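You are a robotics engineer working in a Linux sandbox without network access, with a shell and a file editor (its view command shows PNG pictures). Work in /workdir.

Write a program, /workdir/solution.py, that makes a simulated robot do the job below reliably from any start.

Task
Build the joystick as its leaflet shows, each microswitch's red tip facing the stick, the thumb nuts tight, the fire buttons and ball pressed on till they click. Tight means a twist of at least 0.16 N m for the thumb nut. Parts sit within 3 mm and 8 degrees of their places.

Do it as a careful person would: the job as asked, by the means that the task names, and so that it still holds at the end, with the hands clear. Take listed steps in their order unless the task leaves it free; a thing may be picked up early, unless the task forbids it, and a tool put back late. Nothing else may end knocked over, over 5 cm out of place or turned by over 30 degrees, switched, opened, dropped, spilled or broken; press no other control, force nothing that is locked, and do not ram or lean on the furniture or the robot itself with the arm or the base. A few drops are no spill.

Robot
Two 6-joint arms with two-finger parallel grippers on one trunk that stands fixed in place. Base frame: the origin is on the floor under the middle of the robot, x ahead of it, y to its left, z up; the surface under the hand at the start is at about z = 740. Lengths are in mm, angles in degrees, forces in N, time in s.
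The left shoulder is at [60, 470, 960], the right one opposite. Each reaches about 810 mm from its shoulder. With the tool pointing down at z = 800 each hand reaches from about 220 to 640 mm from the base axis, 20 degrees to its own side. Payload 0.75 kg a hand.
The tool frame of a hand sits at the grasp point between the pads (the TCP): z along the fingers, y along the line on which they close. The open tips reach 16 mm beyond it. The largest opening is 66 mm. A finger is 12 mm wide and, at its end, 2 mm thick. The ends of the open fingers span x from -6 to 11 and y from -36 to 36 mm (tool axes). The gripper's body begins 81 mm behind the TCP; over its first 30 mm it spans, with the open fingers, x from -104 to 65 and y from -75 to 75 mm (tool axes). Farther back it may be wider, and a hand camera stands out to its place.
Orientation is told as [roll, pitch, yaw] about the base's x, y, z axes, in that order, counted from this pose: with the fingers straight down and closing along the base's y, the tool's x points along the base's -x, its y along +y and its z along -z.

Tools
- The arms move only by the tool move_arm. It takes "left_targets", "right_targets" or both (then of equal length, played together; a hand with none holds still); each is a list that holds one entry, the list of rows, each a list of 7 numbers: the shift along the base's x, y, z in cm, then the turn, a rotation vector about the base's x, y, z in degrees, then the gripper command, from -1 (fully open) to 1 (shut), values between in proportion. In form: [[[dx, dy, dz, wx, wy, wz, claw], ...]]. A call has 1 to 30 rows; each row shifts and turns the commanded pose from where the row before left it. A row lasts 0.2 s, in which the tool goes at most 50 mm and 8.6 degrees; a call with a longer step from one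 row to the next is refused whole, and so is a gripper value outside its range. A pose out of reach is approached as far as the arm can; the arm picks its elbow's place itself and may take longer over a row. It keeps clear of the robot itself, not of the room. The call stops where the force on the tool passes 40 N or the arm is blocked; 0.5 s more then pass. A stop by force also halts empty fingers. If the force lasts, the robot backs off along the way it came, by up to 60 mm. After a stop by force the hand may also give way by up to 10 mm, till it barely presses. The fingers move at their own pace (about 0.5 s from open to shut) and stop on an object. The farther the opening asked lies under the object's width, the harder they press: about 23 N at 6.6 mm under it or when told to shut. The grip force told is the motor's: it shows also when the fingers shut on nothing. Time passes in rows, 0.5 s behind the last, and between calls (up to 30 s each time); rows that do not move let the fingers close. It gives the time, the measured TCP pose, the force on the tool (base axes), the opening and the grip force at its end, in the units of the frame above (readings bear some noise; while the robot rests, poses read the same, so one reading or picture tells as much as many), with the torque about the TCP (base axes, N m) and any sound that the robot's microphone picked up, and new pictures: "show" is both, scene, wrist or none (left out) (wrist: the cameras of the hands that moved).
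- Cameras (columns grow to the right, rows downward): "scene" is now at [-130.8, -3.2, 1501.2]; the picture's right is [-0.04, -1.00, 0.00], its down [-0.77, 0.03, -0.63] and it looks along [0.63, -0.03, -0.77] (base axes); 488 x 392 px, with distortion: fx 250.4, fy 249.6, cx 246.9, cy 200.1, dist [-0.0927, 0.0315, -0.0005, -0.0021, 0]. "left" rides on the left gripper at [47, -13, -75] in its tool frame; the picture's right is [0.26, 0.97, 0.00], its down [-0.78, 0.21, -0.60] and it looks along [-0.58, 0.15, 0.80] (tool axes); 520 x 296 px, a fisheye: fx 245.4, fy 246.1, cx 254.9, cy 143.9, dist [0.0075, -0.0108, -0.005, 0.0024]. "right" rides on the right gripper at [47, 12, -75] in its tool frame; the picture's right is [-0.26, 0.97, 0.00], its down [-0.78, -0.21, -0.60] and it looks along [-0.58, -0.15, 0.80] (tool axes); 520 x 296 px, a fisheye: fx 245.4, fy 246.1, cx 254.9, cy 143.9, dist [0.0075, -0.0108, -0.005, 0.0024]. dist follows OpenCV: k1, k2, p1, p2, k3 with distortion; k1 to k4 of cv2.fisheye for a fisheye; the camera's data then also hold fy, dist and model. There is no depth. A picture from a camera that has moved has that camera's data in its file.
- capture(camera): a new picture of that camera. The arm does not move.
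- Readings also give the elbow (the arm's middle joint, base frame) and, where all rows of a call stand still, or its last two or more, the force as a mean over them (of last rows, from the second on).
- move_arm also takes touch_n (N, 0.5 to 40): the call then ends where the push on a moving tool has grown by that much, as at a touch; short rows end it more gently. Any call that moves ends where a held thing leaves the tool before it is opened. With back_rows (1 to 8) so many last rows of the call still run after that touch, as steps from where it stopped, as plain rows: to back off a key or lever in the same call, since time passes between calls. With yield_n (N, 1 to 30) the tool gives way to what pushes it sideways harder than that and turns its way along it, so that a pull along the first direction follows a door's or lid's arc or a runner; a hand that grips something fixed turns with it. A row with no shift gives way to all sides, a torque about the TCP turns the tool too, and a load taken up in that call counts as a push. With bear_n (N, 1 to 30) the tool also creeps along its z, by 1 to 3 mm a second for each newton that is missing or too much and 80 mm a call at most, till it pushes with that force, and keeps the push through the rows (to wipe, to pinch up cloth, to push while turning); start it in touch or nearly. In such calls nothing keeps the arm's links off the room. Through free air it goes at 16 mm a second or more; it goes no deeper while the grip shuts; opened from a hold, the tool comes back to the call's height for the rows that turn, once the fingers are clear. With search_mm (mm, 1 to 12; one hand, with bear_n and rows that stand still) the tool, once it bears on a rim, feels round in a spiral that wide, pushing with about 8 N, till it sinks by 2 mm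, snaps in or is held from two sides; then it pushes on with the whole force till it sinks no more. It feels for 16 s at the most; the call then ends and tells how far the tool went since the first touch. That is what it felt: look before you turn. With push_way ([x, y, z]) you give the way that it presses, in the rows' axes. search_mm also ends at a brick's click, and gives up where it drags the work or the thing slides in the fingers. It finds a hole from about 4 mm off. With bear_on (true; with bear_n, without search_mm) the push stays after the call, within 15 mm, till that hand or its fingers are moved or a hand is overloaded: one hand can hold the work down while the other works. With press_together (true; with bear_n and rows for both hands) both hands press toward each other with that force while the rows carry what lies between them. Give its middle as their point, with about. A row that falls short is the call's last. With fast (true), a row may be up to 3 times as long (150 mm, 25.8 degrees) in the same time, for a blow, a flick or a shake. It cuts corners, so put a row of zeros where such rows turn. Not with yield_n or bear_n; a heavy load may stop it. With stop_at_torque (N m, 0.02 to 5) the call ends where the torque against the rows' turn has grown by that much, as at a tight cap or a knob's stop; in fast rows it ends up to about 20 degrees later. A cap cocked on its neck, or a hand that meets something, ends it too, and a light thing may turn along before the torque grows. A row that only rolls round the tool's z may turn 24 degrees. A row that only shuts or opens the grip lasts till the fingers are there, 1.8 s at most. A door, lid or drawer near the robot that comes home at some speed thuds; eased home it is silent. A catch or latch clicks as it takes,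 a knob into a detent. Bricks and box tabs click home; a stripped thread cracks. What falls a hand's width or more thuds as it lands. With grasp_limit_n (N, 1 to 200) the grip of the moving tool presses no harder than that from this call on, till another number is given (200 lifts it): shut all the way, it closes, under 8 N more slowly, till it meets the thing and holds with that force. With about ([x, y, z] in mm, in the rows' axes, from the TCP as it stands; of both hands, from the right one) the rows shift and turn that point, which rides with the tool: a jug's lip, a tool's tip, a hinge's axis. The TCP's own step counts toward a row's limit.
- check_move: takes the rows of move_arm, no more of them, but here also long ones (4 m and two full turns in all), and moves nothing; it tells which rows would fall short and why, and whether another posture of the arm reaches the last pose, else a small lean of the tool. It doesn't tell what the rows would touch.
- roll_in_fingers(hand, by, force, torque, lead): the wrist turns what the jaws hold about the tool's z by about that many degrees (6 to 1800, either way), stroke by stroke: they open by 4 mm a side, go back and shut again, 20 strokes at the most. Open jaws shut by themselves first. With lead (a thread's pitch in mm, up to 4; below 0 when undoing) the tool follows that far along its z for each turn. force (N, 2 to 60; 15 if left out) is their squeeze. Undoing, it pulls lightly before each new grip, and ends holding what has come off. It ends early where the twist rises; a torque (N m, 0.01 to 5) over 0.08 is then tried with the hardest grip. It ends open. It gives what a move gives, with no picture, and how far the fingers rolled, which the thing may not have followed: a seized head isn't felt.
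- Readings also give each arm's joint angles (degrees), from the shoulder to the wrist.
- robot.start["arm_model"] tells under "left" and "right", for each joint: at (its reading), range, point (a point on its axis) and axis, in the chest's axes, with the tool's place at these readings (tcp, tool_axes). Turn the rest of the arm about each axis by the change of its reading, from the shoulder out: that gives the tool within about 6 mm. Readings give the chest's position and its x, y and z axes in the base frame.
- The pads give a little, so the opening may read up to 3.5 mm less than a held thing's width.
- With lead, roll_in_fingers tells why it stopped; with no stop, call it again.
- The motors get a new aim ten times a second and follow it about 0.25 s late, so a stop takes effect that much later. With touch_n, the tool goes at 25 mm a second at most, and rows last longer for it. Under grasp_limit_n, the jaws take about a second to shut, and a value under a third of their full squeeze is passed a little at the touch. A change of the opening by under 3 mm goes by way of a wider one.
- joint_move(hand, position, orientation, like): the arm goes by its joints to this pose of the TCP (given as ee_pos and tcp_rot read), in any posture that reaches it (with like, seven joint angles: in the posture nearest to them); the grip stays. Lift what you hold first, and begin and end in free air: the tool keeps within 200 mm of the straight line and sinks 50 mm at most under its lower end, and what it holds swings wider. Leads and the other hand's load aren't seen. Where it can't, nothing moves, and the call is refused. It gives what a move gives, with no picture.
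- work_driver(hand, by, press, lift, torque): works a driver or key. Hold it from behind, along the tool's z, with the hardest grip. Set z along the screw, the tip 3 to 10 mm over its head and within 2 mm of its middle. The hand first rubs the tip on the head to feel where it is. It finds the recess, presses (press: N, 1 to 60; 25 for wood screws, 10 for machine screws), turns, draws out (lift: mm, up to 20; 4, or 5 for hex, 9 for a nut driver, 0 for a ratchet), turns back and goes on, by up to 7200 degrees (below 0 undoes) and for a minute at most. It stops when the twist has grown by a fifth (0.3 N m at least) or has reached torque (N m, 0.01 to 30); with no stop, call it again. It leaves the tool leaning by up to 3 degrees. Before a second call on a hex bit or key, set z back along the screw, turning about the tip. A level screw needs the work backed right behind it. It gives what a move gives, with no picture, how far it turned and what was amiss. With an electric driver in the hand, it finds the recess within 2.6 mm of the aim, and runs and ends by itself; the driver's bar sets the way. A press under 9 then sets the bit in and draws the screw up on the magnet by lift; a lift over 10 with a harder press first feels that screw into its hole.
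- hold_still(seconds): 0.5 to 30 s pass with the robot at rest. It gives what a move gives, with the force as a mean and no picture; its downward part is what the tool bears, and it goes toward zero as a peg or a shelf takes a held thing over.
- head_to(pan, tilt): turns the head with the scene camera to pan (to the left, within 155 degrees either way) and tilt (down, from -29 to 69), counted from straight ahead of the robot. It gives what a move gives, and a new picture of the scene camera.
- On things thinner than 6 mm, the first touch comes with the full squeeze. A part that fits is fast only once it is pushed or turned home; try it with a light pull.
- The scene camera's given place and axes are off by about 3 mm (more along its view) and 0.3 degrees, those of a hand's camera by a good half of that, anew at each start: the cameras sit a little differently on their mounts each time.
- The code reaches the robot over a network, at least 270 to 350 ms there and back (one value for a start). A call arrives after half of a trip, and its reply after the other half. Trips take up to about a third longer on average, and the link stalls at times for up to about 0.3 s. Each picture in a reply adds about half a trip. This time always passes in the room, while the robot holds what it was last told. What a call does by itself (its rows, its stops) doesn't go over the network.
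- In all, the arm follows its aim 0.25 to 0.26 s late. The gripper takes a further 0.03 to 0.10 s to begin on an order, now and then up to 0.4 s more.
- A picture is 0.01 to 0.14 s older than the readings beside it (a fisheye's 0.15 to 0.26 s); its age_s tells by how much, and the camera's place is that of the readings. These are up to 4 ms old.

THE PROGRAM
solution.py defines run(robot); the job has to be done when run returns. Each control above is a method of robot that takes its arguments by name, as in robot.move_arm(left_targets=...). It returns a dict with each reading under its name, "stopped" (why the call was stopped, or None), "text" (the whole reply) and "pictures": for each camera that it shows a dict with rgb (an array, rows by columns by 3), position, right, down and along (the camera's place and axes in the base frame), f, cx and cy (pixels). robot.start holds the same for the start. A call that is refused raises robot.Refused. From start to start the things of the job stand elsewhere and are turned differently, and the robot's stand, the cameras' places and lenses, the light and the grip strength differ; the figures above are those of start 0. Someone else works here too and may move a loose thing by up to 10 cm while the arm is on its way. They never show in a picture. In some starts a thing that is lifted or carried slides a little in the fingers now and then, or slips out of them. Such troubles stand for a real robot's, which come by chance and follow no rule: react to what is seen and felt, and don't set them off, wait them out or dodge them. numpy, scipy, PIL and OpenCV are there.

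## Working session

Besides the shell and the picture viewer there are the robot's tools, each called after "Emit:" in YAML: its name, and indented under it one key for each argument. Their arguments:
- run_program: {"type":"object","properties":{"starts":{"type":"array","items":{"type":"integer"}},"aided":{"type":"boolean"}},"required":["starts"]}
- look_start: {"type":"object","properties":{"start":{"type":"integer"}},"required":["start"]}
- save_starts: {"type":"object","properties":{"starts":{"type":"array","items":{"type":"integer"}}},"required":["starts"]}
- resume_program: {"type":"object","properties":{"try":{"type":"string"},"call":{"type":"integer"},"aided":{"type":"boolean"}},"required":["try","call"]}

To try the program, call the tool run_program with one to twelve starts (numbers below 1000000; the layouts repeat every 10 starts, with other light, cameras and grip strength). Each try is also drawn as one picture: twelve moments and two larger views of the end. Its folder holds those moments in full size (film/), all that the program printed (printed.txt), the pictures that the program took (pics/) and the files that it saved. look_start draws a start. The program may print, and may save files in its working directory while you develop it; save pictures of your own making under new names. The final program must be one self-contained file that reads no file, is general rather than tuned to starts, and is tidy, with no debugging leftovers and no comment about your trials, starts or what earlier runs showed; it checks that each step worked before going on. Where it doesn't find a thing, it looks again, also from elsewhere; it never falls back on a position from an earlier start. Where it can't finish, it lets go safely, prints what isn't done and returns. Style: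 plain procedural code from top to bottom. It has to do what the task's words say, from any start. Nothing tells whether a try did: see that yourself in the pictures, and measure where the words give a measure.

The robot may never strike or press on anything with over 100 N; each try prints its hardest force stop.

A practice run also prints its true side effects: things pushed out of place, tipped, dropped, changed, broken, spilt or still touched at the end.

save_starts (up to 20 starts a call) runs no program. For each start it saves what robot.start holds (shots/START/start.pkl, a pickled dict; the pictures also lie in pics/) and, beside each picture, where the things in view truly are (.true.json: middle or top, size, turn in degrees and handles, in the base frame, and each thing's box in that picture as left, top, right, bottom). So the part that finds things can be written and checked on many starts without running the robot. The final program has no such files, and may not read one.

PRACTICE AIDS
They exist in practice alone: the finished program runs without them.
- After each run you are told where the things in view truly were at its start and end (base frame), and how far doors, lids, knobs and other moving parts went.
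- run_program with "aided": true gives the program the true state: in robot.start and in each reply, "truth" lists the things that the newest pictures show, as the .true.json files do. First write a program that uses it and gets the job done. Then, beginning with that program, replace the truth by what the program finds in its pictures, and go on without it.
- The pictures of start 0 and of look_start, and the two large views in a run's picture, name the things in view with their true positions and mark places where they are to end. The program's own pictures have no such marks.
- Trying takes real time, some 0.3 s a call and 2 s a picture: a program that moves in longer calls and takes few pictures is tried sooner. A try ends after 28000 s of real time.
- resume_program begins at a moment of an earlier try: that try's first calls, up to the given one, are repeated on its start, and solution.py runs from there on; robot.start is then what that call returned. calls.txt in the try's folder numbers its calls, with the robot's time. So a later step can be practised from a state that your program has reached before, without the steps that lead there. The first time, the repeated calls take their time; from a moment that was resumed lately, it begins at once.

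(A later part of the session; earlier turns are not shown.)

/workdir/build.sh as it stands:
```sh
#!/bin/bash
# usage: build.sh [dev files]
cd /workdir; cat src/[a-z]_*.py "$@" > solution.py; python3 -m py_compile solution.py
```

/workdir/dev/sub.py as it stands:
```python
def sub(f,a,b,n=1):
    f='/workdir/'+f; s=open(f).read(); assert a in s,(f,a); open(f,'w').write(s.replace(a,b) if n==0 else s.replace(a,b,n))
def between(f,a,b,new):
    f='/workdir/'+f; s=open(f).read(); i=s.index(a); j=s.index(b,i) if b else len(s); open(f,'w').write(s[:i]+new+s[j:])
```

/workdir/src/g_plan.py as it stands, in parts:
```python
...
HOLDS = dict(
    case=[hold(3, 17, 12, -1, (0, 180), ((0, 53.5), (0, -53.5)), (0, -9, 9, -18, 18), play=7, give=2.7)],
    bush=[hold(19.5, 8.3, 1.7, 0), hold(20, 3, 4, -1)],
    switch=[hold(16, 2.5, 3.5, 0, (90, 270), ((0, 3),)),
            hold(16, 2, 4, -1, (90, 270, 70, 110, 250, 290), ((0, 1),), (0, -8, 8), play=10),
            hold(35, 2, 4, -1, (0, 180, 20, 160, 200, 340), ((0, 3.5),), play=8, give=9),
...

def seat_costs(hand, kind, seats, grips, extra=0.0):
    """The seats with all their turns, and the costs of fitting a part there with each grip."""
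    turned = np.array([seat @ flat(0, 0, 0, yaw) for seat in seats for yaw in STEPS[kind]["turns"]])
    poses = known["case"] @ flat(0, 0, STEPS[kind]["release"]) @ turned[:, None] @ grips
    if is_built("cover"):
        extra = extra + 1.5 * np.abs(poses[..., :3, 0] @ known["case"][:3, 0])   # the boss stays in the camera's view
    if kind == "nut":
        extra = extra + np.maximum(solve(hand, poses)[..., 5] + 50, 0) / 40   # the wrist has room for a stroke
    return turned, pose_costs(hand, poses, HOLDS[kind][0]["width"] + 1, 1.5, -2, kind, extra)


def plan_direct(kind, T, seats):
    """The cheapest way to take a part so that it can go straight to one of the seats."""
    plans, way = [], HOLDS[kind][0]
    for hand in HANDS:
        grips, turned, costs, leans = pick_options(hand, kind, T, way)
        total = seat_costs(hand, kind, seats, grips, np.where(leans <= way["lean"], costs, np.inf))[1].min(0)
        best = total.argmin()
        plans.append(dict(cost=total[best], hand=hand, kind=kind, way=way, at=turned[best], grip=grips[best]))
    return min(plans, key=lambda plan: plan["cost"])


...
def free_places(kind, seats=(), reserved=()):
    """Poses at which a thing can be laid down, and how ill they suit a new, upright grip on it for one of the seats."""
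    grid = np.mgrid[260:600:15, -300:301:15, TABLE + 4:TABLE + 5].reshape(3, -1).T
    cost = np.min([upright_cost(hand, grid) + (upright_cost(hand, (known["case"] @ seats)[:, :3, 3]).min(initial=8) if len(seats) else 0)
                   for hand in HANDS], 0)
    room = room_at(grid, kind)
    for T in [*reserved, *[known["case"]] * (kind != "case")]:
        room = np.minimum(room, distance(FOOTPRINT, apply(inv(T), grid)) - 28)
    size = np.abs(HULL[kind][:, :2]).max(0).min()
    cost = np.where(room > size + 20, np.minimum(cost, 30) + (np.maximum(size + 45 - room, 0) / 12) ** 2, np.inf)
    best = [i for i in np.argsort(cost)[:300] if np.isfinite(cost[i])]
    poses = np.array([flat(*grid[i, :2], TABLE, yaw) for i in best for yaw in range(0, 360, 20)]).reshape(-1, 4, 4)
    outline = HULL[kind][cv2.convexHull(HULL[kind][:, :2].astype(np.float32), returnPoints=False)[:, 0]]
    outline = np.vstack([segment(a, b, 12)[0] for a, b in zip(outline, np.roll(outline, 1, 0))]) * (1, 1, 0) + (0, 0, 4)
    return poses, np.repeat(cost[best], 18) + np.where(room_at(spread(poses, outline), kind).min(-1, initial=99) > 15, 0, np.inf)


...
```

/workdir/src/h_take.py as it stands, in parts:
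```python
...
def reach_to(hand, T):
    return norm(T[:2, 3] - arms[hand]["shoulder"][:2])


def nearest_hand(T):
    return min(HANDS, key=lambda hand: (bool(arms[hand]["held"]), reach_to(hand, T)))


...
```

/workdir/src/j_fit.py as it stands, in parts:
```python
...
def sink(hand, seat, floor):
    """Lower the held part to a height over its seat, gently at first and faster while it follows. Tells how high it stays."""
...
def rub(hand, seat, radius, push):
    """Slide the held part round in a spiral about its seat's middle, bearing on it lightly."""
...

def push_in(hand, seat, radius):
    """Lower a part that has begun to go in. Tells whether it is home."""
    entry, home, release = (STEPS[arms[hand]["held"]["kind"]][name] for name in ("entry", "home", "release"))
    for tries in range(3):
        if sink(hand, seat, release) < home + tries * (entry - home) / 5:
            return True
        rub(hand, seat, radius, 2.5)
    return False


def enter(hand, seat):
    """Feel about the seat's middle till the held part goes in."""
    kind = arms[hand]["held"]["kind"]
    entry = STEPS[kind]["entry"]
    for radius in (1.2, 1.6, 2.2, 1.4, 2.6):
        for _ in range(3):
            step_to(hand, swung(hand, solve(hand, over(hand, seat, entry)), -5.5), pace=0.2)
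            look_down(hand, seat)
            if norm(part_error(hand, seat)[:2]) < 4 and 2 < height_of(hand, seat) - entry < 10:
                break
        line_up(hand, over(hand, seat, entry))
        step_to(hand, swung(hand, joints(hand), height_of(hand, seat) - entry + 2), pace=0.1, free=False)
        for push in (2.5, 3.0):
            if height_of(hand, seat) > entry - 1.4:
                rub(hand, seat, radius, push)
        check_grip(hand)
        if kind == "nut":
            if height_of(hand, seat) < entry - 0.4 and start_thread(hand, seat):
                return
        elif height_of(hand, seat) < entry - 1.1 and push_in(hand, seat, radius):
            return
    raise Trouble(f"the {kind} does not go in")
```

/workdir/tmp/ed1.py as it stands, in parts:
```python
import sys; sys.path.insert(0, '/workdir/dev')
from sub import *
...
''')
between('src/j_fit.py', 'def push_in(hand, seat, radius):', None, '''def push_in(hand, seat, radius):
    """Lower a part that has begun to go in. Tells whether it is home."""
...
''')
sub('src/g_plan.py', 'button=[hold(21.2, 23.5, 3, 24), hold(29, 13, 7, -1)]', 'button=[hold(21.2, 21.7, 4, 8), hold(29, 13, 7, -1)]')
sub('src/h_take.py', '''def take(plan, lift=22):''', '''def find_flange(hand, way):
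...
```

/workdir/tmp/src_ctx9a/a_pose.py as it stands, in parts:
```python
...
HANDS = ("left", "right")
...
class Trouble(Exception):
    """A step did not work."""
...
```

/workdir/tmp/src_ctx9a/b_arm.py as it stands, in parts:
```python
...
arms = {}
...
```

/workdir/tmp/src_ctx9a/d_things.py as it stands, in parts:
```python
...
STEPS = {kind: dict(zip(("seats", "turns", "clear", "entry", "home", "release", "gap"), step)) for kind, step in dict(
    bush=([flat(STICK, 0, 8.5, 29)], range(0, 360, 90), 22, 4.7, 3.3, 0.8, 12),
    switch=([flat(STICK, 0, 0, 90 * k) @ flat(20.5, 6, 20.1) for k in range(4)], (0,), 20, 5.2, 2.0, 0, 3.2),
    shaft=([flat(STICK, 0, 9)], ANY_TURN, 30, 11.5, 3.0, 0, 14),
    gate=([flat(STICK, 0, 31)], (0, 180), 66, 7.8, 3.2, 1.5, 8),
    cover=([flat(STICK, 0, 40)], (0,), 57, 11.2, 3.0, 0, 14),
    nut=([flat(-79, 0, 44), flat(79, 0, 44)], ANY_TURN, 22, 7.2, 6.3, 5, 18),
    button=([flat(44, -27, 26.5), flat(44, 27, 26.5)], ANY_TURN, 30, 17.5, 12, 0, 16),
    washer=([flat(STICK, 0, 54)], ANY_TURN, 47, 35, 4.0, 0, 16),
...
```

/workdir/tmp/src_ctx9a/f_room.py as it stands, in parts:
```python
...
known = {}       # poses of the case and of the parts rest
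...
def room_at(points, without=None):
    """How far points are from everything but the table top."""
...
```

```bash
cd /workdir && cat runs/04[0-3]_start*/log.txt | grep "ENTER" | sed 's/  */ /g; s/\[ /[/g; s/ \]/]/g' | python3 -c "
import sys,re,collections
o=collections.defaultdict(list)
for l in sys.stdin:
    m=re.search(r'ENTER (\w+) (\w+).* q \[(.*?)\]',l); o[m.group(1)].append(int(float(m.group(3).split()[2])))
for k,v in o.items(): print(k,len(v),sorted(v)[:14],'...',max(v))"; cat dev/ins.py | head -30; ls runs | sed 's/_start.*//' | uniq -c | tail -8; df -h /workdir | tail -1
```

```text
bush 12 [52, 54, 55, 55, 56, 56, 57, 57, 59, 62, 63, 68] ... 68
switch 48 [42, 45, 46, 46, 46, 47, 48, 48, 49, 53, 53, 54, 54, 55] ... 73
shaft 14 [44, 46, 46, 49, 50, 50, 51, 51, 51, 52, 53, 56, 57, 58] ... 58
gate 10 [37, 39, 48, 52, 53, 54, 72, 74, 77, 77] ... 77
cover 10 [56, 60, 60, 74, 75, 75, 80, 82, 86, 91] ... 91
nut 20 [46, 46, 47, 49, 50, 52, 52, 63, 74, 75, 90, 90, 90, 90] ... 93
button 22 [40, 43, 44, 46, 48, 52, 52, 83, 84, 85, 85, 86, 86, 87] ... 97
washer 9 [63, 68, 69, 71, 72, 73, 73, 74, 75] ... 75
ball 9 [45, 53, 63, 70, 70, 71, 72, 72, 74] ... 74
"""ins.py RUN... : IN errors by kind"""
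import sys,glob,re,collections
out=collections.defaultdict(list)
for r in sys.argv[1:]:
    for d in sorted(glob.glob(f'/workdir/runs/{r}_*')):
        kind=None
        for l in open(d+'/log.txt'):
            m=re.search(r'ENTER (\w+)',l)
            if m: kind=m.group(1); n=0; k=0
            if kind and ' rub ' in l: n+=1
            if kind and ' lined ' in l: k+=1
            m=re.search(r' IN \[(.*)\]',l)
            if m:
                x,y,z=map(float,m.group(1).split()); out[kind].append('%.1f/%.1f%s'%((x*x+y*y)**.5,z,'(%d,%d)'%(k,n) if n>1 or k>1 else ''))
for k,v in out.items(): print(k,' '.join(v))
     12 038
      1 039
      1 040
      1 041
      1 042
     12 043
     12 044
     12 045
/dev/vda        252G   19G   63G  23% /
```

```bash
cd /workdir && cat > tmp/ed2.py <<'EOF'
import sys; sys.path.insert(0, '/workdir/dev')
from sub import *
sub('src/g_plan.py', '''def seat_costs(hand,''', '''def fitters(kind):
    """The hands that may fit a part. A stretched arm would cock a button in its hole."""
    return [nearest_hand(known["case"] @ STEPS[kind]["seats"][0])] if kind == "button" else HANDS


def seat_costs(hand,''')
sub('src/g_plan.py', '''    plans, way = [], HOLDS[kind][0]
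    for hand in HANDS:''', '''    plans, way = [], HOLDS[kind][0]
    for hand in fitters(kind):''')
sub('src/g_plan.py', '''                   for hand in HANDS], 0)
    room = room_at(grid, kind)''', '''                   for hand in fitters(kind)], 0)
    room = room_at(grid, kind)''')
sub('src/g_plan.py', '''    return [nearest_hand(known["case"] @ STEPS[kind]["seats"][0])] if kind == "button" else HANDS''',
 '''    return [min(HANDS, key=lambda hand: reach_to(hand, known["case"] @ STEPS[kind]["seats"][0]))] if kind == "button" else HANDS''')
between('src/j_fit.py', 'def push_in(hand, seat, radius):', 'def enter', '''def push_in(hand, seat, radius):
    """Lower a part that has begun to go in. Tells whether it is home."""
    kind = arms[hand]["held"]["kind"]
    entry, home, release = (STEPS[kind][name] for name in ("entry", "home", "release"))
    for tries in range(3):
        if sink(hand, seat, release) < home + tries * (entry - home) / 5:
            return True
        if kind == "button":   # more pushing would tip it over
            raise Trouble("the button is cocked in its hole")
        rub(hand, seat, radius, 2.5)
    return False


''')
sub('src/d_things.py', 'ANY_TURN, 30, 17.5, 12, 0, 16)', 'ANY_TURN, 30, 17.5, 7, 0, 16)')
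EOF
python3 tmp/ed2.py; grep -n "free_places(" src/*.py; sed -n '/TAKE.*button/,/TROUBLE/p' runs/045_start23/log.txt | sed 's/  */ /g' | cut -c1-190 | grep -v " fit " | head -30; cat dev/sum.sh
```

```text
src/g_plan.py:88:def free_places(kind, seats=(), reserved=()):
src/i_setup.py:48:    plan = plan_move(kind, T, *free_places(kind, free_seats(kind), reserved))
src/l_job.py:75:        places, costs = free_places(kind)
[93 249] TAKE right button cost 2.1 tilt 8 at [ 514.1 -52.3 740. 0. -165. ] q [ 44. -16. 28. -4. 70. -150.]
[97 262] settle [1. 0.9 0.5] -> [1. 0.9 0.5] 0
[100 266] settle [-1.7 -1.7 -3.9] -> [0.4 0.6 0.7] 2
[102 270] FLANGE went -3.10 at 29.61 23.00 [-18.5 -18.6 3.5]
[107 277] TROUBLE the button did not come up @ grip < take < fetch < build_in < persist
[113 294] TAKE right button cost 4.6 tilt 8 at [ 514.6 -39.4 740. 0. -150. ] q [ 44. -13. 23. -2. 72. -165.]
[119 310] settle [-1.4 -2.2 -4.4] -> [-1. -0.5 0.1] 2
[121 313] settle [0.2 0.9 1.9] -> [0.2 0.7 0.6] 1
[123 315] FLANGE went 2.10 at 24.12 23.00 [8.5 8.6 6.2]
[125 319] taken, width 20.00 force [3.2, 3.7, -6.4]
[125 319] CHECKPOINT put_button_125
[128 330] HELD p42 button tilt 1.04 foot [ 1.4 0.8 39. ] true [([256.0, -71.0, 809.0], -77.0, 1)]
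[128 330] ENTER button right [ 44. -27. 26.5 0. 90. ] err [-1.4 -1.9 28.6] in hand [ 1.4 0.8 39. ] q [ 60. -49. 80. 8. 63. 56.]
[130 333] HELD p43 button tilt 1.06 foot [ 1.4 0.8 39. ] true [([259.0, -71.0, 804.0], -77.0, 2)]
[130 333] INJECT [2.5 0. ]
[131 335] lined [-2.1 0.6 23.3] 1
[132 337] at [ 0.2 0.5 17.2] F [-3. -5. 8.]
[132 337] rub 1.20
[133 343] at [ 0.1 0.3 17.1] F [-4. -8. 8.]
[133 343] rub 1.20
[134 350] at [-0.4 -0. 17. ] F [-1. -2. 9.]
[136 353] HELD p44 button tilt 0.77 foot [ 1.2 0.7 38.9] true [([261.0, -72.0, 804.0], -77.0, 1)]
[139 357] lined [-1.9 0.7 24.2] 3
[140 359] at [-0.4 -0.2 14.1] F [-0. 1. 4.]
[141 360] at [-0.9 0.7 8.8] F [3. 3. 5.]
[142 362] at [-0.9 0.6 0.8] F [2. 3. 6.]
[143 363] CALL move_arm {} | ['heard: snap']
[143 363] at [-0.7 0.4 -0.2] F [-2. -2. 11.]
[143 363] IN [-0.7 0.4 -0.2]
[146 368] CHECKPOINT home_button_146
#!/bin/bash
# sum.sh RUN : one line per start
cd /workdir; for d in runs/$1_*; do echo "$(basename $d): $(grep -E 'DONE|CASE True' $d/log.txt | sed -E 's/.*DONE //;s/.*CASE True.*/case/' | cut -c1-3 | tr '\n' ' ') | $(tail -1 $d/log.txt | cut -d' ' -f1,2) $(tail -1 $d/printed.txt | cut -c1-100)"; grep -E "TROUBLE|LANDED|WEDGED|TAKE BACK|Error|heard: [^s]" $d/log.txt | sed 's/ < build_in < persist//' | cut -c1-150 | sed 's/^/     /' | head -${2:-6}; done
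```

```bash
cd /workdir && grep -E "LOST|LANDED" runs/0[34]*_start*/log.txt | sed 's/runs\///; s/\/log.txt//; s/  */ /g' | cut -c1-170 | head -50; ./build.sh dev/dbg.py dev/x2.py
```

```text
038_start13:[480 1243] LOST nut at [ 615.5 -310.4 788.2]
038_start13:[482 1248] LANDED [([275.0, -117.0, 791.0], -6.0, 0), ([663.0, -312.0, 747.0], -133.0, 0)]
038_start16:[62 175] LOST case at [ 504.7 -213. 785.3]
038_start16:[64 179] LANDED [([489.0, -223.0, 765.0], 24.0, 0)]
043_start17:[883 2158] LOST button at [203.1 -82.2 773.5]
043_start17:[885 2163] LANDED [([227.0, -81.0, 798.0], -110.0, 180), ([253.0, -96.0, 798.0], 154.0, 80)]
044_start25:[242 585] LOST cover at [ 594.7 -101.5 760.4]
044_start25:[245 593] LANDED [([596.0, -119.0, 747.0], -87.0, 0)]
044_start28:[278 673] LOST button at [322.8 -86.6 816.3]
044_start28:[280 677] LANDED [([436.0, -133.0, 754.0], -85.0, 0), ([265.0, -87.0, 781.0], 101.0, 0)]
045_start16:[81 224] LOST case at [ 444.4 -173.2 807.5]
045_start16:[83 229] LANDED [([488.0, -201.0, 765.0], 22.0, 0)]
045_start17:[60 159] LOST case at [442.4 129.9 801.1]
045_start17:[62 165] LANDED [([475.0, 166.0, 765.0], 174.0, 0)]
```

Emit:
run_program:
  starts: [30,31,32,33,34,35,36,37,38,39,46,47]
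  aided: true

```text
start 30: the program ran to its end; ended at 1926 s after 793 calls; force stops 0; side effects: none; picture: runs/046_start30/film.png
truly, at the start (base frame, mm): joystick case middle [365.0, 152.0, 765.0], turned -120.0 degrees; centring bush middle [506.0, 42.0, 746.0], turned 173.0 degrees; microswitch middle [373.0, -44.0, 745.0], turned 110.0 degrees; microswitch middle [449.0, 321.0, 745.0], turned -61.0 degrees; microswitch middle [586.0, 475.0, 745.0], turned -64.0 degrees; microswitch middle [633.0, 53.0, 745.0], turned -82.0 degrees; stick shaft middle [671.0, 302.0, 788.0], turned -79.0 degrees; gate plate middle [632.0, 295.0, 761.0], turned -79.0 degrees; joystick cover middle [618.0, -105.0, 747.0], turned -92.0 degrees; dust washer middle [436.0, -189.0, 745.0], turned -69.0 degrees; thumb nut middle [536.0, 90.0, 747.0], turned 77.0 degrees; fire button middle [675.0, 188.0, 754.0], turned -32.0 degrees; thumb nut middle [451.0, -60.0, 747.0], turned 41.0 degrees; fire button middle [583.0, 193.0, 754.0], turned 83.0 degrees; ball top middle [351.0, -150.0, 756.0], turned 14.0 degrees
truly, at the end (base frame, mm): joystick case middle [273.0, 10.0, 765.0], turned 79.0 degrees; stick shaft middle [270.0, -8.0, 788.0], turned 95.0 degrees; gate plate middle [270.0, -8.0, 774.0], turned -101.0 degrees; joystick cover middle [273.0, 9.0, 787.0], turned 79.0 degrees; dust washer middle [270.0, -8.0, 799.0], turned -34.0 degrees; thumb nut middle [288.0, 87.0, 791.0], turned -7.0 degrees; fire button middle [254.0, 58.0, 781.0], turned -8.0 degrees; thumb nut middle [258.0, -68.0, 791.0], turned -9.0 degrees; fire button middle [307.0, 48.0, 781.0], turned 137.0 degrees; ball top middle [270.0, -8.0, 832.0], turned 3.0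 degrees; four keycap middle [481.0, -479.0, 746.0], turned -85.0 degrees; five keycap middle [483.0, -426.0, 746.0], turned -65.0 degrees; equals keycap middle [539.0, -477.0, 746.0], turned -77.0 degrees; three keycap middle [535.0, -426.0, 746.0], turned -112.0 degrees; keypad case middle [522.0, -610.0, 749.0], turned -90.0 degrees; nine keycap middle [588.0, -478.0, 746.0], turned -71.0 degrees
The joystick is built.

start 31: the program ran to its end; ended at 2056 s after 825 calls; force stops 0; side effects: none; picture: runs/046_start31/film.png
truly, at the start (base frame, mm): joystick case middle [567.0, -64.0, 765.0], turned -91.0 degrees; centring bush middle [639.0, 96.0, 746.0], turned 145.0 degrees; microswitch middle [463.0, 126.0, 745.0], turned 128.0 degrees; microswitch middle [377.0, 292.0, 745.0], turned 54.0 degrees; microswitch middle [593.0, 326.0, 745.0], turned -151.0 degrees; microswitch middle [492.0, 202.0, 745.0], turned -105.0 degrees; stick shaft middle [683.0, 220.0, 788.0], turned -91.0 degrees; gate plate middle [643.0, 220.0, 761.0], turned -91.0 degrees; joystick cover middle [626.0, -324.0, 747.0], turned 83.0 degrees; dust washer middle [378.0, -209.0, 745.0], turned -57.0 degrees; thumb nut middle [444.0, -160.0, 747.0], turned 15.0 degrees; fire button middle [389.0, 77.0, 754.0], turned 179.0 degrees; thumb nut middle [461.0, -253.0, 747.0], turned -122.0 degrees; fire button middle [461.0, -44.0, 754.0], turned 121.0 degrees; ball top middle [298.0, -218.0, 756.0], turned 115.0 degrees; parts rest middle [661.0, 220.0, 749.0], turned -91.0 degrees
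truly, at the end (base frame, mm): joystick case middle [269.0, -52.0, 765.0], turned -98.0 degrees; joystick cover middle [268.0, -52.0, 787.0], turned -98.0 degrees; dust washer middle [271.0, -34.0, 799.0], turned -22.0 degrees; thumb nut middle [279.0, 27.0, 791.0], turned -12.0 degrees; fire button middle [289.0, -99.0, 781.0], turned 33.0 degrees; thumb nut middle [258.0, -130.0, 791.0], turned -39.0 degrees; fire button middle [236.0, -92.0, 781.0], turned 83.0 degrees; ball top middle [271.0, -33.0, 832.0], turned -74.0 degrees; eight keycap middle [480.0, -468.0, 746.0], turned -105.0 degrees; plus keycap middle [483.0, -522.0, 746.0], turned -68.0 degrees; five keycap middle [483.0, -577.0, 746.0], turned -65.0 degrees; four keycap middle [481.0, -630.0, 746.0], turned -85.0 degrees; one keycap middle [534.0, -519.0, 746.0], turned -96.0 degrees; seven keycap middle [535.0, -468.0, 746.0], turned -114.0 degrees; three keycap middle [534.0, -577.0, 746.0], turned -112.0 degrees; equals keycap middle [539.0, -627.0, 746.0], turned -77.0 degrees
The joystick is built.

start 32: the program ran to its end; ended at 1654 s after 652 calls; force stops 0; side effects: none; picture: runs/046_start32/film.png
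truly, at the start (base frame, mm): joystick case middle [560.0, 75.0, 765.0], turned 23.0 degrees; centring bush middle [422.0, 282.0, 746.0], turned 36.0 degrees; microswitch middle [461.0, 333.0, 745.0], turned -172.0 degrees; microswitch middle [387.0, 92.0, 745.0], turned -117.0 degrees; microswitch middle [352.0, 242.0, 745.0], turned 157.0 degrees; microswitch middle [407.0, 156.0, 745.0], turned -99.0 degrees; stick shaft middle [648.0, 252.0, 788.0], turned -83.0 degrees; gate plate middle [609.0, 248.0, 761.0], turned -83.0 degrees; joystick cover middle [627.0, -195.0, 747.0], turned -87.0 degrees; dust washer middle [392.0, -240.0, 745.0], turned -163.0 degrees; thumb nut middle [519.0, -49.0, 747.0], turned -155.0 degrees; fire button middle [478.0, -317.0, 754.0], turned 27.0 degrees; thumb nut middle [475.0, -145.0, 747.0], turned -168.0 degrees; fire button middle [474.0, -257.0, 754.0], turned 26.0 degrees; ball top middle [356.0, -8.0, 756.0], turned 53.0 degrees; eight keycap middle [480.0, -418.0, 746.0], turned -105.0 degrees
truly, at the end (base frame, mm): joystick case middle [278.0, -46.0, 765.0], turned -96.0 degrees; joystick cover middle [278.0, -46.0, 787.0], turned -96.0 degrees; dust washer middle [404.0, -182.0, 745.0], turned -85.0 degrees; thumb nut middle [263.0, -497.0, 747.0], turned 35.0 degrees; fire button middle [478.0, -317.0, 754.0], turned 27.0 degrees; thumb nut middle [269.0, -125.0, 791.0], turned 164.0 degrees; fire button middle [474.0, -257.0, 754.0], turned 26.0 degrees; ball top middle [275.0, 208.0, 756.0], turned -119.0 degrees; plus keycap middle [483.0, -472.0, 746.0], turned -68.0 degrees; five keycap middle [483.0, -527.0, 746.0], turned -65.0 degrees; eight keycap middle [480.0, -418.0, 746.0], turned -105.0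 degrees; four keycap middle [481.0, -580.0, 746.0], turned -85.0 degrees; one keycap middle [534.0, -469.0, 746.0], turned -96.0 degrees; three keycap middle [534.0, -527.0, 746.0], turned -112.0 degrees; seven keycap middle [535.0, -418.0, 746.0], turned -114.0 degrees; equals keycap middle [539.0, -577.0, 746.0], turned -77.0 degrees
Trying again, as the ball is not where it was.
Trying again, as the case has slipped out of the fingers.
Trying again, as the nut has slipped out of the fingers.
Trying again, as the nut did not come up.
Trying again, as the nut did not come up.
Trying again, as the nut has slipped out of the fingers.
Stopped, as no nut is to be seen. Not done: nut, button, washer, ball.

start 33: the program ran to its end; ended at 2123 s after 873 calls; force stops 0; side effects: none; picture: runs/046_start33/film.png
truly, at the start (base frame, mm): joystick case middle [364.0, -24.0, 765.0], turned 123.0 degrees; centring bush middle [587.0, 78.0, 746.0], turned 170.0 degrees; microswitch middle [702.0, 300.0, 745.0], turned 24.0 degrees; microswitch middle [377.0, 156.0, 745.0], turned 82.0 degrees; microswitch middle [401.0, 231.0, 745.0], turned -179.0 degrees; microswitch middle [475.0, 304.0, 745.0], turned 56.0 degrees; stick shaft middle [536.0, 191.0, 788.0], turned -65.0 degrees; gate plate middle [500.0, 174.0, 761.0], turned -65.0 degrees; joystick cover middle [653.0, -160.0, 747.0], turned -88.0 degrees; dust washer middle [519.0, 37.0, 745.0], turned 33.0 degrees; thumb nut middle [578.0, -335.0, 747.0], turned 5.0 degrees; fire button middle [447.0, -415.0, 754.0], turned -102.0 degrees; thumb nut middle [666.0, -326.0, 747.0], turned 146.0 degrees; fire button middle [516.0, -47.0, 754.0], turned 131.0 degrees; ball top middle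 [362.0, -205.0, 756.0], turned -72.0 degrees; parts rest middle [516.0, 182.0, 749.0], turned -65.0 degrees
truly, at the end (base frame, mm): joystick case middle [283.0, 14.0, 765.0], turned 79.0 degrees; stick shaft middle [281.0, -3.0, 788.0], turned 36.0 degrees; joystick cover middle [283.0, 14.0, 787.0], turned 79.0 degrees; dust washer middle [280.0, -3.0, 799.0], turned 38.0 degrees; thumb nut middle [268.0, -63.0, 791.0], turned -77.0 degrees; fire button middle [265.0, 62.0, 781.0], turned -34.0 degrees; thumb nut middle [297.0, 92.0, 791.0], turned 12.0 degrees; fire button middle [318.0, 52.0, 781.0], turned 2.0 degrees; ball top middle [281.0, -3.0, 832.0], turned -84.0 degrees; eight keycap middle [481.0, -468.0, 746.0], turned -105.0 degrees; plus keycap middle [484.0, -522.0, 746.0], turned -68.0 degrees; five keycap middle [483.0, -576.0, 746.0], turned -65.0 degrees; four keycap middle [481.0, -629.0, 746.0], turned -85.0 degrees; one keycap middle [534.0, -519.0, 746.0], turned -96.0 degrees; seven keycap middle [535.0, -467.0, 746.0], turned -114.0 degrees; three keycap middle [535.0, -576.0, 746.0], turned -112.0 degrees
Trying again, as the nut has slipped out of the fingers.
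The joystick is built.

start 34: the program ran to its end; ended at 2021 s after 826 calls; force stops 1, the hardest at 40 N; side effects: none; picture: runs/046_start34/film.png
truly, at the start (base frame, mm): joystick case middle [549.0, -72.0, 765.0], turned -112.0 degrees; centring bush middle [334.0, 83.0, 746.0], turned -176.0 degrees; microswitch middle [427.0, 150.0, 745.0], turned 68.0 degrees; microswitch middle [403.0, 2.0, 745.0], turned 9.0 degrees; microswitch middle [507.0, 259.0, 745.0], turned 102.0 degrees; microswitch middle [641.0, 162.0, 745.0], turned 9.0 degrees; stick shaft middle [572.0, 149.0, 788.0], turned -69.0 degrees; gate plate middle [535.0, 135.0, 761.0], turned -69.0 degrees; joystick cover middle [607.0, -359.0, 747.0], turned 79.0 degrees; dust washer middle [677.0, -187.0, 745.0], turned -141.0 degrees; thumb nut middle [408.0, -408.0, 747.0], turned 142.0 degrees; fire button middle [493.0, -294.0, 754.0], turned 4.0 degrees; thumb nut middle [431.0, 67.0, 747.0], turned 138.0 degrees; fire button middle [519.0, -214.0, 754.0], turned 140.0 degrees; ball top middle [416.0, -87.0, 756.0], turned -75.0 degrees; parts rest middle [552.0, 141.0, 749.0], turned -69.0 degrees
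truly, at the end (base frame, mm): joystick case middle [285.0, -53.0, 765.0], turned -116.0 degrees; stick shaft middle [293.0, -36.0, 788.0], turned -176.0 degrees; gate plate middle [293.0, -37.0, 774.0], turned -116.0 degrees; joystick cover middle [285.0, -53.0, 787.0], turned -116.0 degrees; dust washer middle [293.0, -37.0, 799.0], turned -6.0 degrees; thumb nut middle [251.0, -124.0, 791.0], turned 97.0 degrees; fire button middle [289.0, -105.0, 781.0], turned -157.0 degrees; thumb nut middle [320.0, 17.0, 791.0], turned -98.0 degrees; fire button middle [241.0, -81.0, 781.0], turned -128.0 degrees; ball top middle [293.0, -36.0, 832.0], turned 79.0 degrees; eight keycap middle [480.0, -518.0, 746.0], turned -105.0 degrees; plus keycap middle [483.0, -572.0, 746.0], turned -68.0 degrees; five keycap middle [483.0, -627.0, 746.0], turned -65.0 degrees; seven keycap middle [535.0, -518.0, 746.0], turned -114.0 degrees; one keycap middle [534.0, -569.0, 746.0], turned -96.0 degrees; three keycap middle [534.0, -627.0, 746.0], turned -112.0 degrees
Trying again, as the nut has slipped out of the fingers.
The joystick is built.

start 35: the program ran to its end; ended at 1972 s after 781 calls; force stops 0; side effects: none; picture: runs/046_start35/film.png
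truly, at the start (base frame, mm): joystick case middle [475.0, 161.0, 765.0], turned 92.0 degrees; centring bush middle [356.0, 251.0, 746.0], turned -17.0 degrees; microswitch middle [441.0, 431.0, 745.0], turned -75.0 degrees; microswitch middle [361.0, 62.0, 745.0], turned 153.0 degrees; microswitch middle [457.0, 309.0, 745.0], turned 47.0 degrees; stick shaft middle [651.0, 290.0, 788.0], turned -108.0 degrees; gate plate middle [613.0, 302.0, 761.0], turned -108.0 degrees; joystick cover middle [599.0, -120.0, 747.0], turned -86.0 degrees; dust washer middle [337.0, -181.0, 745.0], turned 148.0 degrees; thumb nut middle [478.0, -10.0, 747.0], turned 134.0 degrees; fire button middle [578.0, 84.0, 754.0], turned 176.0 degrees; thumb nut middle [390.0, -11.0, 747.0], turned -96.0 degrees; fire button middle [585.0, 24.0, 754.0], turned -156.0 degrees; ball top middle [319.0, -50.0, 756.0], turned -117.0 degrees; parts rest middle [630.0, 297.0, 749.0], turned -108.0 degrees
truly, at the end (base frame, mm): joystick case middle [275.0, -39.0, 765.0], turned -72.0 degrees; joystick cover middle [276.0, -39.0, 787.0], turned -72.0 degrees; dust washer middle [337.0, -181.0, 745.0], turned 148.0 degrees; fire button middle [578.0, 84.0, 754.0], turned 176.0 degrees; thumb nut middle [251.0, 36.0, 791.0], turned -101.0 degrees; fire button middle [585.0, 24.0, 754.0], turned -156.0 degrees; ball top middle [287.0, 147.0, 756.0], turned -27.0 degrees; five keycap middle [483.0, -476.0, 746.0], turned -65.0 degrees; four keycap middle [481.0, -529.0, 746.0], turned -85.0 degrees; plus keycap middle [483.0, -422.0, 746.0], turned -68.0 degrees; eight keycap middle [481.0, -368.0, 746.0], turned -105.0 degrees; three keycap middle [535.0, -476.0, 746.0], turned -112.0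 degrees; equals keycap middle [539.0, -527.0, 746.0], turned -77.0 degrees; one keycap middle [534.0, -419.0, 746.0], turned -96.0 degrees; seven keycap middle [535.0, -367.0, 746.0], turned -114.0 degrees; keypad case middle [522.0, -660.0, 749.0], turned -90.0 degrees
Trying again, as the switch is not where it was.
Trying again, as the case is not where it was.
Trying again, as the nut is not where it was.
Trying again, as no nut is to be seen.
Trying again, as no nut is to be seen.
Stopped, as no nut is to be seen. Not done: nut, button, washer, ball.

start 36: the program ran to its end; ended at 2012 s after 806 calls; force stops 0; side effects: none; picture: runs/046_start36/film.png
truly, at the start (base frame, mm): joystick case middle [608.0, -92.0, 765.0], turned 28.0 degrees; centring bush middle [438.0, -89.0, 746.0], turned 87.0 degrees; microswitch middle [561.0, 100.0, 745.0], turned -73.0 degrees; microswitch middle [428.0, 270.0, 745.0], turned -77.0 degrees; microswitch middle [512.0, 156.0, 745.0], turned -124.0 degrees; microswitch middle [367.0, -29.0, 745.0], turned 55.0 degrees; stick shaft middle [667.0, 123.0, 788.0], turned -93.0 degrees; gate plate middle [627.0, 125.0, 761.0], turned -93.0 degrees; joystick cover middle [620.0, -360.0, 747.0], turned 106.0 degrees; dust washer middle [406.0, -277.0, 745.0], turned -160.0 degrees; thumb nut middle [499.0, -315.0, 747.0], turned -80.0 degrees; fire button middle [404.0, -147.0, 754.0], turned 120.0 degrees; thumb nut middle [314.0, -347.0, 747.0], turned -160.0 degrees; fire button middle [495.0, -446.0, 754.0], turned 13.0 degrees; ball top middle [454.0, 34.0, 756.0], turned 158.0 degrees; parts rest middle [645.0, 124.0, 749.0], turned -93.0 degrees
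truly, at the end (base frame, mm): joystick case middle [274.0, -65.0, 765.0], turned -91.0 degrees; joystick cover middle [274.0, -65.0, 787.0], turned -91.0 degrees; dust washer middle [274.0, -47.0, 799.0], turned 110.0 degrees; thumb nut middle [275.0, 14.0, 791.0], turned -68.0 degrees; fire button middle [246.0, -109.0, 781.0], turned -61.0 degrees; thumb nut middle [272.0, -144.0, 791.0], turned -71.0 degrees; fire button middle [300.0, -110.0, 781.0], turned -135.0 degrees; ball top middle [274.0, -48.0, 832.0], turned -128.0 degrees; eight keycap middle [481.0, -518.0, 746.0], turned -105.0 degrees; plus keycap middle [484.0, -572.0, 746.0], turned -68.0 degrees; five keycap middle [483.0, -626.0, 746.0], turned -65.0 degrees; seven keycap middle [535.0, -517.0, 746.0], turned -114.0 degrees; one keycap middle [534.0, -569.0, 746.0], turned -96.0 degrees; four keycap middle [481.0, -679.0, 746.0], turned -85.0 degrees; three keycap middle [535.0, -626.0, 746.0], turned -112.0 degrees; two keycap middle [591.0, -517.0, 746.0], turned -93.0 degrees
Trying again, as the switch is not where it was.
Trying again, as the cover has slipped out of the fingers.
The joystick is built.

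start 37: the program ran to its end; ended at 1976 s after 815 calls; force stops 0; side effects: none; picture: runs/046_start37/film.png
truly, at the start (base frame, mm): joystick case middle [577.0, 145.0, 765.0], turned 173.0 degrees; centring bush middle [339.0, 157.0, 746.0], turned -175.0 degrees; microswitch middle [486.0, 415.0, 745.0], turned -98.0 degrees; microswitch middle [474.0, 262.0, 745.0], turned 101.0 degrees; microswitch middle [414.0, 303.0, 745.0], turned 86.0 degrees; microswitch middle [340.0, 358.0, 745.0], turned -131.0 degrees; stick shaft middle [657.0, 336.0, 788.0], turned -93.0 degrees; gate plate middle [617.0, 338.0, 761.0], turned -93.0 degrees; joystick cover middle [622.0, -99.0, 747.0], turned -88.0 degrees; dust washer middle [466.0, -83.0, 745.0], turned 61.0 degrees; thumb nut middle [567.0, 27.0, 747.0], turned -58.0 degrees; fire button middle [354.0, -220.0, 754.0], turned 50.0 degrees; thumb nut middle [495.0, -237.0, 747.0], turned 53.0 degrees; fire button middle [512.0, 41.0, 754.0], turned 50.0 degrees; ball top middle [415.0, -145.0, 756.0], turned -162.0 degrees; parts rest middle [635.0, 337.0, 749.0], turned -93.0 degrees
truly, at the end (base frame, mm): joystick case middle [290.0, -34.0, 765.0], turned -101.0 degrees; stick shaft middle [294.0, -16.0, 788.0], turned 78.0 degrees; joystick cover middle [290.0, -34.0, 787.0], turned -101.0 degrees; dust washer middle [294.0, -16.0, 799.0], turned 143.0 degrees; thumb nut middle [304.0, 43.0, 791.0], turned 61.0 degrees; fire button middle [255.0, -72.0, 781.0], turned -96.0 degrees; thumb nut middle [276.0, -112.0, 791.0], turned -46.0 degrees; fire button middle [308.0, -82.0, 781.0], turned 176.0 degrees; ball top middle [294.0, -16.0, 832.0], turned 7.0 degrees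; four keycap middle [481.0, -479.0, 746.0], turned -85.0 degrees; five keycap middle [483.0, -426.0, 746.0], turned -65.0 degrees; plus keycap middle [483.0, -372.0, 746.0], turned -68.0 degrees; equals keycap middle [539.0, -477.0, 746.0], turned -77.0 degrees; three keycap middle [535.0, -426.0, 746.0], turned -112.0 degrees; eight keycap middle [481.0, -318.0, 746.0], turned -105.0 degrees; keypad case middle [522.0, -610.0, 749.0], turned -90.0 degrees
Trying again, as the washer has slid in the fingers.
The joystick is built.

start 38: the program ran to its end; ended at 2820 s after 1125 calls; force stops 0; side effects: none; picture: runs/046_start38/film.png
truly, at the start (base frame, mm): joystick case middle [430.0, 142.0, 765.0], turned 15.0 degrees; centring bush middle [591.0, 205.0, 746.0], turned 50.0 degrees; microswitch middle [646.0, 222.0, 745.0], turned 170.0 degrees; microswitch middle [487.0, 357.0, 745.0], turned -160.0 degrees; microswitch middle [407.0, 321.0, 745.0], turned -109.0 degrees; microswitch middle [419.0, 514.0, 745.0], turned -97.0 degrees; stick shaft middle [640.0, 346.0, 788.0], turned -56.0 degrees; gate plate middle [607.0, 324.0, 761.0], turned -56.0 degrees; joystick cover middle [593.0, -184.0, 747.0], turned -92.0 degrees; dust washer middle [449.0, -224.0, 745.0], turned -133.0 degrees; thumb nut middle [538.0, -27.0, 747.0], turned -54.0 degrees; fire button middle [403.0, -129.0, 754.0], turned 141.0 degrees; thumb nut middle [582.0, 107.0, 747.0], turned -131.0 degrees; fire button middle [375.0, 26.0, 754.0], turned 135.0 degrees; ball top middle [469.0, -141.0, 756.0], turned -98.0 degrees; parts rest middle [622.0, 334.0, 749.0], turned -56.0 degrees
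truly, at the end (base frame, mm): joystick case middle [280.0, -38.0, 765.0], turned -98.0 degrees; joystick cover middle [279.0, -39.0, 787.0], turned -98.0 degrees; dust washer middle [281.0, -21.0, 799.0], turned 153.0 degrees; thumb nut middle [269.0, -116.0, 791.0], turned -135.0 degrees; fire button middle [246.0, -78.0, 781.0], turned -49.0 degrees; thumb nut middle [290.0, 40.0, 791.0], turned 55.0 degrees; fire button middle [300.0, -86.0, 781.0], turned -178.0 degrees; ball top middle [281.0, -21.0, 832.0], turned -107.0 degrees; four keycap middle [481.0, -480.0, 746.0], turned -85.0 degrees; five keycap middle [483.0, -427.0, 746.0], turned -65.0 degrees; plus keycap middle [483.0, -372.0, 746.0], turned -68.0 degrees; equals keycap middle [539.0, -477.0, 746.0], turned -77.0 degrees; three keycap middle [534.0, -427.0, 746.0], turned -112.0 degrees; eight keycap middle [480.0, -318.0, 746.0], turned -105.0 degrees; keypad case middle [522.0, -610.0, 749.0], turned -90.0 degrees; nine keycap middle [588.0, -478.0, 746.0], turned -71.0 degrees
Trying again, as the shaft does not go in.
Trying again, as the shaft does not go in.
Trying again, as the shaft does not go in.
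Trying again, as the shaft does not go in.
The joystick is built.

start 39: the program ran to its end; ended at 1885 s after 784 calls; force stops 0; side effects: none; picture: runs/046_start39/film.png
truly, at the start (base frame, mm): joystick case middle [582.0, 62.0, 765.0], turned 179.0 degrees; centring bush middle [490.0, -101.0, 746.0], turned 121.0 degrees; microswitch middle [579.0, 400.0, 745.0], turned 115.0 degrees; microswitch middle [410.0, 271.0, 745.0], turned 172.0 degrees; microswitch middle [439.0, 380.0, 745.0], turned -98.0 degrees; microswitch middle [360.0, 101.0, 745.0], turned 71.0 degrees; stick shaft middle [583.0, 220.0, 788.0], turned -80.0 degrees; gate plate middle [544.0, 213.0, 761.0], turned -80.0 degrees; joystick cover middle [604.0, -254.0, 747.0], turned -95.0 degrees; dust washer middle [497.0, -284.0, 745.0], turned 177.0 degrees; thumb nut middle [297.0, -46.0, 747.0], turned -29.0 degrees; fire button middle [474.0, -171.0, 754.0], turned 67.0 degrees; thumb nut middle [391.0, -287.0, 747.0], turned 106.0 degrees; fire button middle [655.0, -53.0, 754.0], turned 93.0 degrees; ball top middle [432.0, -47.0, 756.0], turned 38.0 degrees; parts rest middle [562.0, 216.0, 749.0], turned -80.0 degrees
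truly, at the end (base frame, mm): joystick case middle [281.0, -30.0, 765.0], turned -95.0 degrees; microswitch middle [302.0, -4.0, 765.0], turned -5.0 degrees; microswitch middle [262.0, -21.0, 765.0], turned 175.0 degrees; microswitch middle [291.0, -32.0, 765.0], turned -95.0 degrees; microswitch middle [274.0, 8.0, 765.0], turned 86.0 degrees; stick shaft middle [283.0, -12.0, 788.0], turned 158.0 degrees; gate plate middle [282.0, -12.0, 774.0], turned 86.0 degrees; joystick cover middle [282.0, -31.0, 787.0], turned -95.0 degrees; dust washer middle [283.0, -12.0, 799.0], turned -69.0 degrees; thumb nut middle [288.0, 48.0, 791.0], turned 169.0 degrees; fire button middle [251.0, -72.0, 781.0], turned -117.0 degrees; thumb nut middle [274.0, -109.0, 791.0], turned 14.0 degrees; fire button middle [305.0, -77.0, 781.0], turned 19.0 degrees; ball top middle [283.0, -12.0, 832.0], turned -161.0 degrees; plus keycap middle [483.0, -472.0, 746.0], turned -68.0 degrees; five keycap middle [483.0, -527.0, 746.0], turned -65.0 degrees
The joystick is built.

start 46: the program ran to its end; ended at 2147 s after 855 calls; force stops 0; side effects: none; picture: runs/046_start46/film.png
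truly, at the start (base frame, mm): joystick case middle [608.0, -92.0, 765.0], turned 28.0 degrees; centring bush middle [438.0, -89.0, 746.0], turned 87.0 degrees; microswitch middle [561.0, 100.0, 745.0], turned -73.0 degrees; microswitch middle [428.0, 270.0, 745.0], turned -77.0 degrees; microswitch middle [512.0, 156.0, 745.0], turned -124.0 degrees; microswitch middle [367.0, -30.0, 745.0], turned 55.0 degrees; stick shaft middle [667.0, 123.0, 788.0], turned -93.0 degrees; gate plate middle [627.0, 125.0, 761.0], turned -93.0 degrees; joystick cover middle [620.0, -360.0, 747.0], turned 106.0 degrees; dust washer middle [406.0, -277.0, 745.0], turned -160.0 degrees; thumb nut middle [499.0, -315.0, 747.0], turned -80.0 degrees; fire button middle [404.0, -147.0, 754.0], turned 120.0 degrees; thumb nut middle [314.0, -347.0, 747.0], turned -160.0 degrees; fire button middle [495.0, -446.0, 754.0], turned 13.0 degrees; ball top middle [454.0, 34.0, 756.0], turned 158.0 degrees; eight keycap middle [480.0, -518.0, 746.0], turned -105.0 degrees
truly, at the end (base frame, mm): joystick case middle [258.0, -55.0, 765.0], turned -95.0 degrees; joystick cover middle [258.0, -55.0, 787.0], turned -95.0 degrees; dust washer middle [259.0, -38.0, 799.0], turned -164.0 degrees; thumb nut middle [251.0, -134.0, 791.0], turned -169.0 degrees; fire button middle [227.0, -96.0, 781.0], turned 160.0 degrees; thumb nut middle [264.0, 24.0, 791.0], turned -41.0 degrees; fire button middle [281.0, -101.0, 781.0], turned -127.0 degrees; ball top middle [259.0, -38.0, 832.0], turned -131.0 degrees; eight keycap middle [480.0, -518.0, 746.0], turned -105.0 degrees; plus keycap middle [483.0, -572.0, 746.0], turned -68.0 degrees; five keycap middle [483.0, -627.0, 746.0], turned -65.0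 degrees; seven keycap middle [535.0, -518.0, 746.0], turned -114.0 degrees; one keycap middle [534.0, -569.0, 746.0], turned -96.0 degrees; four keycap middle [481.0, -680.0, 746.0], turned -85.0 degrees; three keycap middle [534.0, -627.0, 746.0], turned -112.0 degrees; two keycap middle [591.0, -517.0, 746.0], turned -93.0 degrees
Trying again, as the switch is not where it was.
Trying again, as the case is not where it was.
The joystick is built.

start 47: the program ran to its end; ended at 1870 s after 766 calls; force stops 0; side effects: none; picture: runs/046_start47/film.png
truly, at the start (base frame, mm): joystick case middle [577.0, 145.0, 765.0], turned 173.0 degrees; centring bush middle [339.0, 157.0, 746.0], turned -175.0 degrees; microswitch middle [487.0, 415.0, 745.0], turned -98.0 degrees; microswitch middle [474.0, 262.0, 745.0], turned 101.0 degrees; microswitch middle [415.0, 303.0, 745.0], turned 86.0 degrees; microswitch middle [340.0, 358.0, 745.0], turned -131.0 degrees; stick shaft middle [657.0, 336.0, 788.0], turned -93.0 degrees; gate plate middle [617.0, 337.0, 761.0], turned -93.0 degrees; joystick cover middle [622.0, -100.0, 747.0], turned -88.0 degrees; dust washer middle [466.0, -83.0, 745.0], turned 61.0 degrees; thumb nut middle [567.0, 26.0, 747.0], turned -58.0 degrees; fire button middle [354.0, -220.0, 754.0], turned 50.0 degrees; thumb nut middle [495.0, -237.0, 747.0], turned 53.0 degrees; fire button middle [512.0, 41.0, 754.0], turned 50.0 degrees; ball top middle [415.0, -146.0, 756.0], turned -162.0 degrees; parts rest middle [635.0, 337.0, 749.0], turned -93.0 degrees
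truly, at the end (base frame, mm): joystick case middle [279.0, -24.0, 765.0], turned -104.0 degrees; joystick cover middle [279.0, -25.0, 787.0], turned -104.0 degrees; dust washer middle [284.0, -7.0, 799.0], turned -87.0 degrees; thumb nut middle [298.0, 52.0, 791.0], turned 56.0 degrees; fire button middle [294.0, -74.0, 781.0], turned -98.0 degrees; thumb nut middle [259.0, -101.0, 791.0], turned -54.0 degrees; fire button middle [242.0, -61.0, 781.0], turned -174.0 degrees; ball top middle [284.0, -7.0, 832.0], turned 3.0 degrees; four keycap middle [481.0, -480.0, 746.0], turned -85.0 degrees; five keycap middle [483.0, -427.0, 746.0], turned -65.0 degrees; plus keycap middle [483.0, -372.0, 746.0], turned -68.0 degrees; equals keycap middle [539.0, -477.0, 746.0], turned -77.0 degrees; three keycap middle [534.0, -427.0, 746.0], turned -112.0 degrees; eight keycap middle [480.0, -318.0, 746.0], turned -105.0 degrees; keypad case middle [522.0, -610.0, 749.0], turned -90.0 degrees; one keycap middle [534.0, -369.0, 746.0], turned -96.0 degrees
The joystick is built.
```

```bash
cd /workdir && dev/sum.sh 046 12 | cut -c1-190 | head -70
```

```text
046_start30: cas bus swi swi swi swi sha gat cov nut nut but but was bal  | [793 1926] The joystick is built.
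     [111 301] WEDGED 6
046_start31: cas bus swi swi swi swi sha gat cov nut nut but but was bal  | [825 2056] The joystick is built.
     [197 546] WEDGED 6
046_start32: cas bus swi swi swi swi sha gat cov nut  | [652 1654] Stopped, as no nut is to be seen. Not done: nut, button, washer, ball.
     [36 108] TROUBLE the ball is not where it was @ take < shift < clear_away < bring_case < get_ready < persist
     [115 317] TROUBLE the case has slipped out of the fingers @ lose_thing < drive < drive < step_to < step_to < glide < lay_down < bring_case < get_ready
     [117 322] LANDED [([277.0, -36.0, 765.0], -92.0, 0)]
     [358 935] TROUBLE the nut has slipped out of the fingers @ lose_thing < drive < drive < step_to < step_to < travel < lay_down < shift < fetch
     [360 940] LANDED [([445.0, -12.0, 752.0], 85.0, 90), ([475.0, -145.0, 747.0], -168.0, 0)]
     [539 1371] TROUBLE the nut did not come up @ grip < take < fetch
     [555 1407] TROUBLE the nut did not come up @ grip < take < fetch
     [595 1513] TROUBLE the nut has slipped out of the fingers @ lose_thing < check_grip < lay_down < shift < fetch
     [597 1518] LANDED [([267.0, -492.0, 920.0], 0.0, 91), ([269.0, -125.0, 791.0], 164.0, 0)]
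046_start33: cas bus swi swi swi swi sha gat cov nut nut but but was bal  | [873 2123] The joystick is built.
     [114 320] WEDGED 6
     [532 1311] TROUBLE the nut has slipped out of the fingers @ lose_thing < drive < drive < step_to < step_to < glide < grip < take < shift < fetch
     [535 1320] LANDED [([267.0, -66.0, 791.0], -73.0, 0), ([663.0, -328.0, 747.0], 142.0, 0)]
046_start34: cas bus swi swi swi swi sha gat cov nut nut but but was bal  | [826 2021] The joystick is built.
     [528 1331] TROUBLE the nut has slipped out of the fingers @ lose_thing < drive < drive < step_to < step_to < travel < put_in
     [530 1334] LANDED [([394.0, -341.0, 747.0], -148.0, 0), ([313.0, 27.0, 791.0], -93.0, 0)]
046_start35: cas bus swi swi swi swi sha gat cov nut  | [781 1972] Stopped, as no nut is to be seen. Not done: nut, button, washer, ball.
     [215 556] TROUBLE the switch is not where it was @ take < fetch
     [615 1546] TROUBLE the case is not where it was @ lose_case < see_case < see_fitted < grip_nut < screw_down < bring_home
     [624 1577] TROUBLE the nut is not where it was @ grip_nut < screw_down < bring_home
     [676 1711] TROUBLE no nut is to be seen @ find < fetch
     [728 1841] TROUBLE no nut is to be seen @ find < fetch
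046_start36: cas bus swi swi swi swi sha gat cov nut nut but but was bal  | [806 2012] The joystick is built.
     [204 563] TROUBLE the switch is not where it was @ take < fetch
     [346 899] TROUBLE the cover has slipped out of the fingers @ lose_thing < drive < drive < step_to < step_to < glide < grip < take < fetch
     [348 904] LANDED [([620.0, -361.0, 747.0], 106.0, 0)]
046_start37: cas bus swi swi swi swi sha gat cov nut nut but but was bal  | [815 1976] The joystick is built.
     [108 301] WEDGED 6
     [747 1814] TROUBLE the washer has slid in the fingers @ see_held < look_down < put_in
046_start38: cas bus swi swi swi swi sha gat cov nut nut but but was bal  | [1125 2820] The joystick is built.
     [109 306] WEDGED 6
     [325 844] TROUBLE the shaft does not go in @ enter < put_in
     [403 1064] TROUBLE the shaft does not go in @ enter < put_in
     [483 1284] TROUBLE the shaft does not go in @ enter < put_in
     [559 1504] TROUBLE the shaft does not go in @ enter < put_in
046_start39: cas bus swi swi swi swi sha gat cov nut nut but but was bal  | [784 1885] The joystick is built.
     [146 404] WEDGED 15
046_start46: cas bus swi swi swi swi sha gat cov nut nut but but was bal  | [855 2147] The joystick is built.
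     [172 455] TROUBLE the switch is not where it was @ take < fetch
     [572 1468] TROUBLE the case is not where it was @ lose_case < see_case < see_fitted < bring_home
046_start47: cas bus swi swi swi swi sha gat cov nut nut but but was bal  | [766 1870] The joystick is built.
     [105 300] WEDGED 6
```

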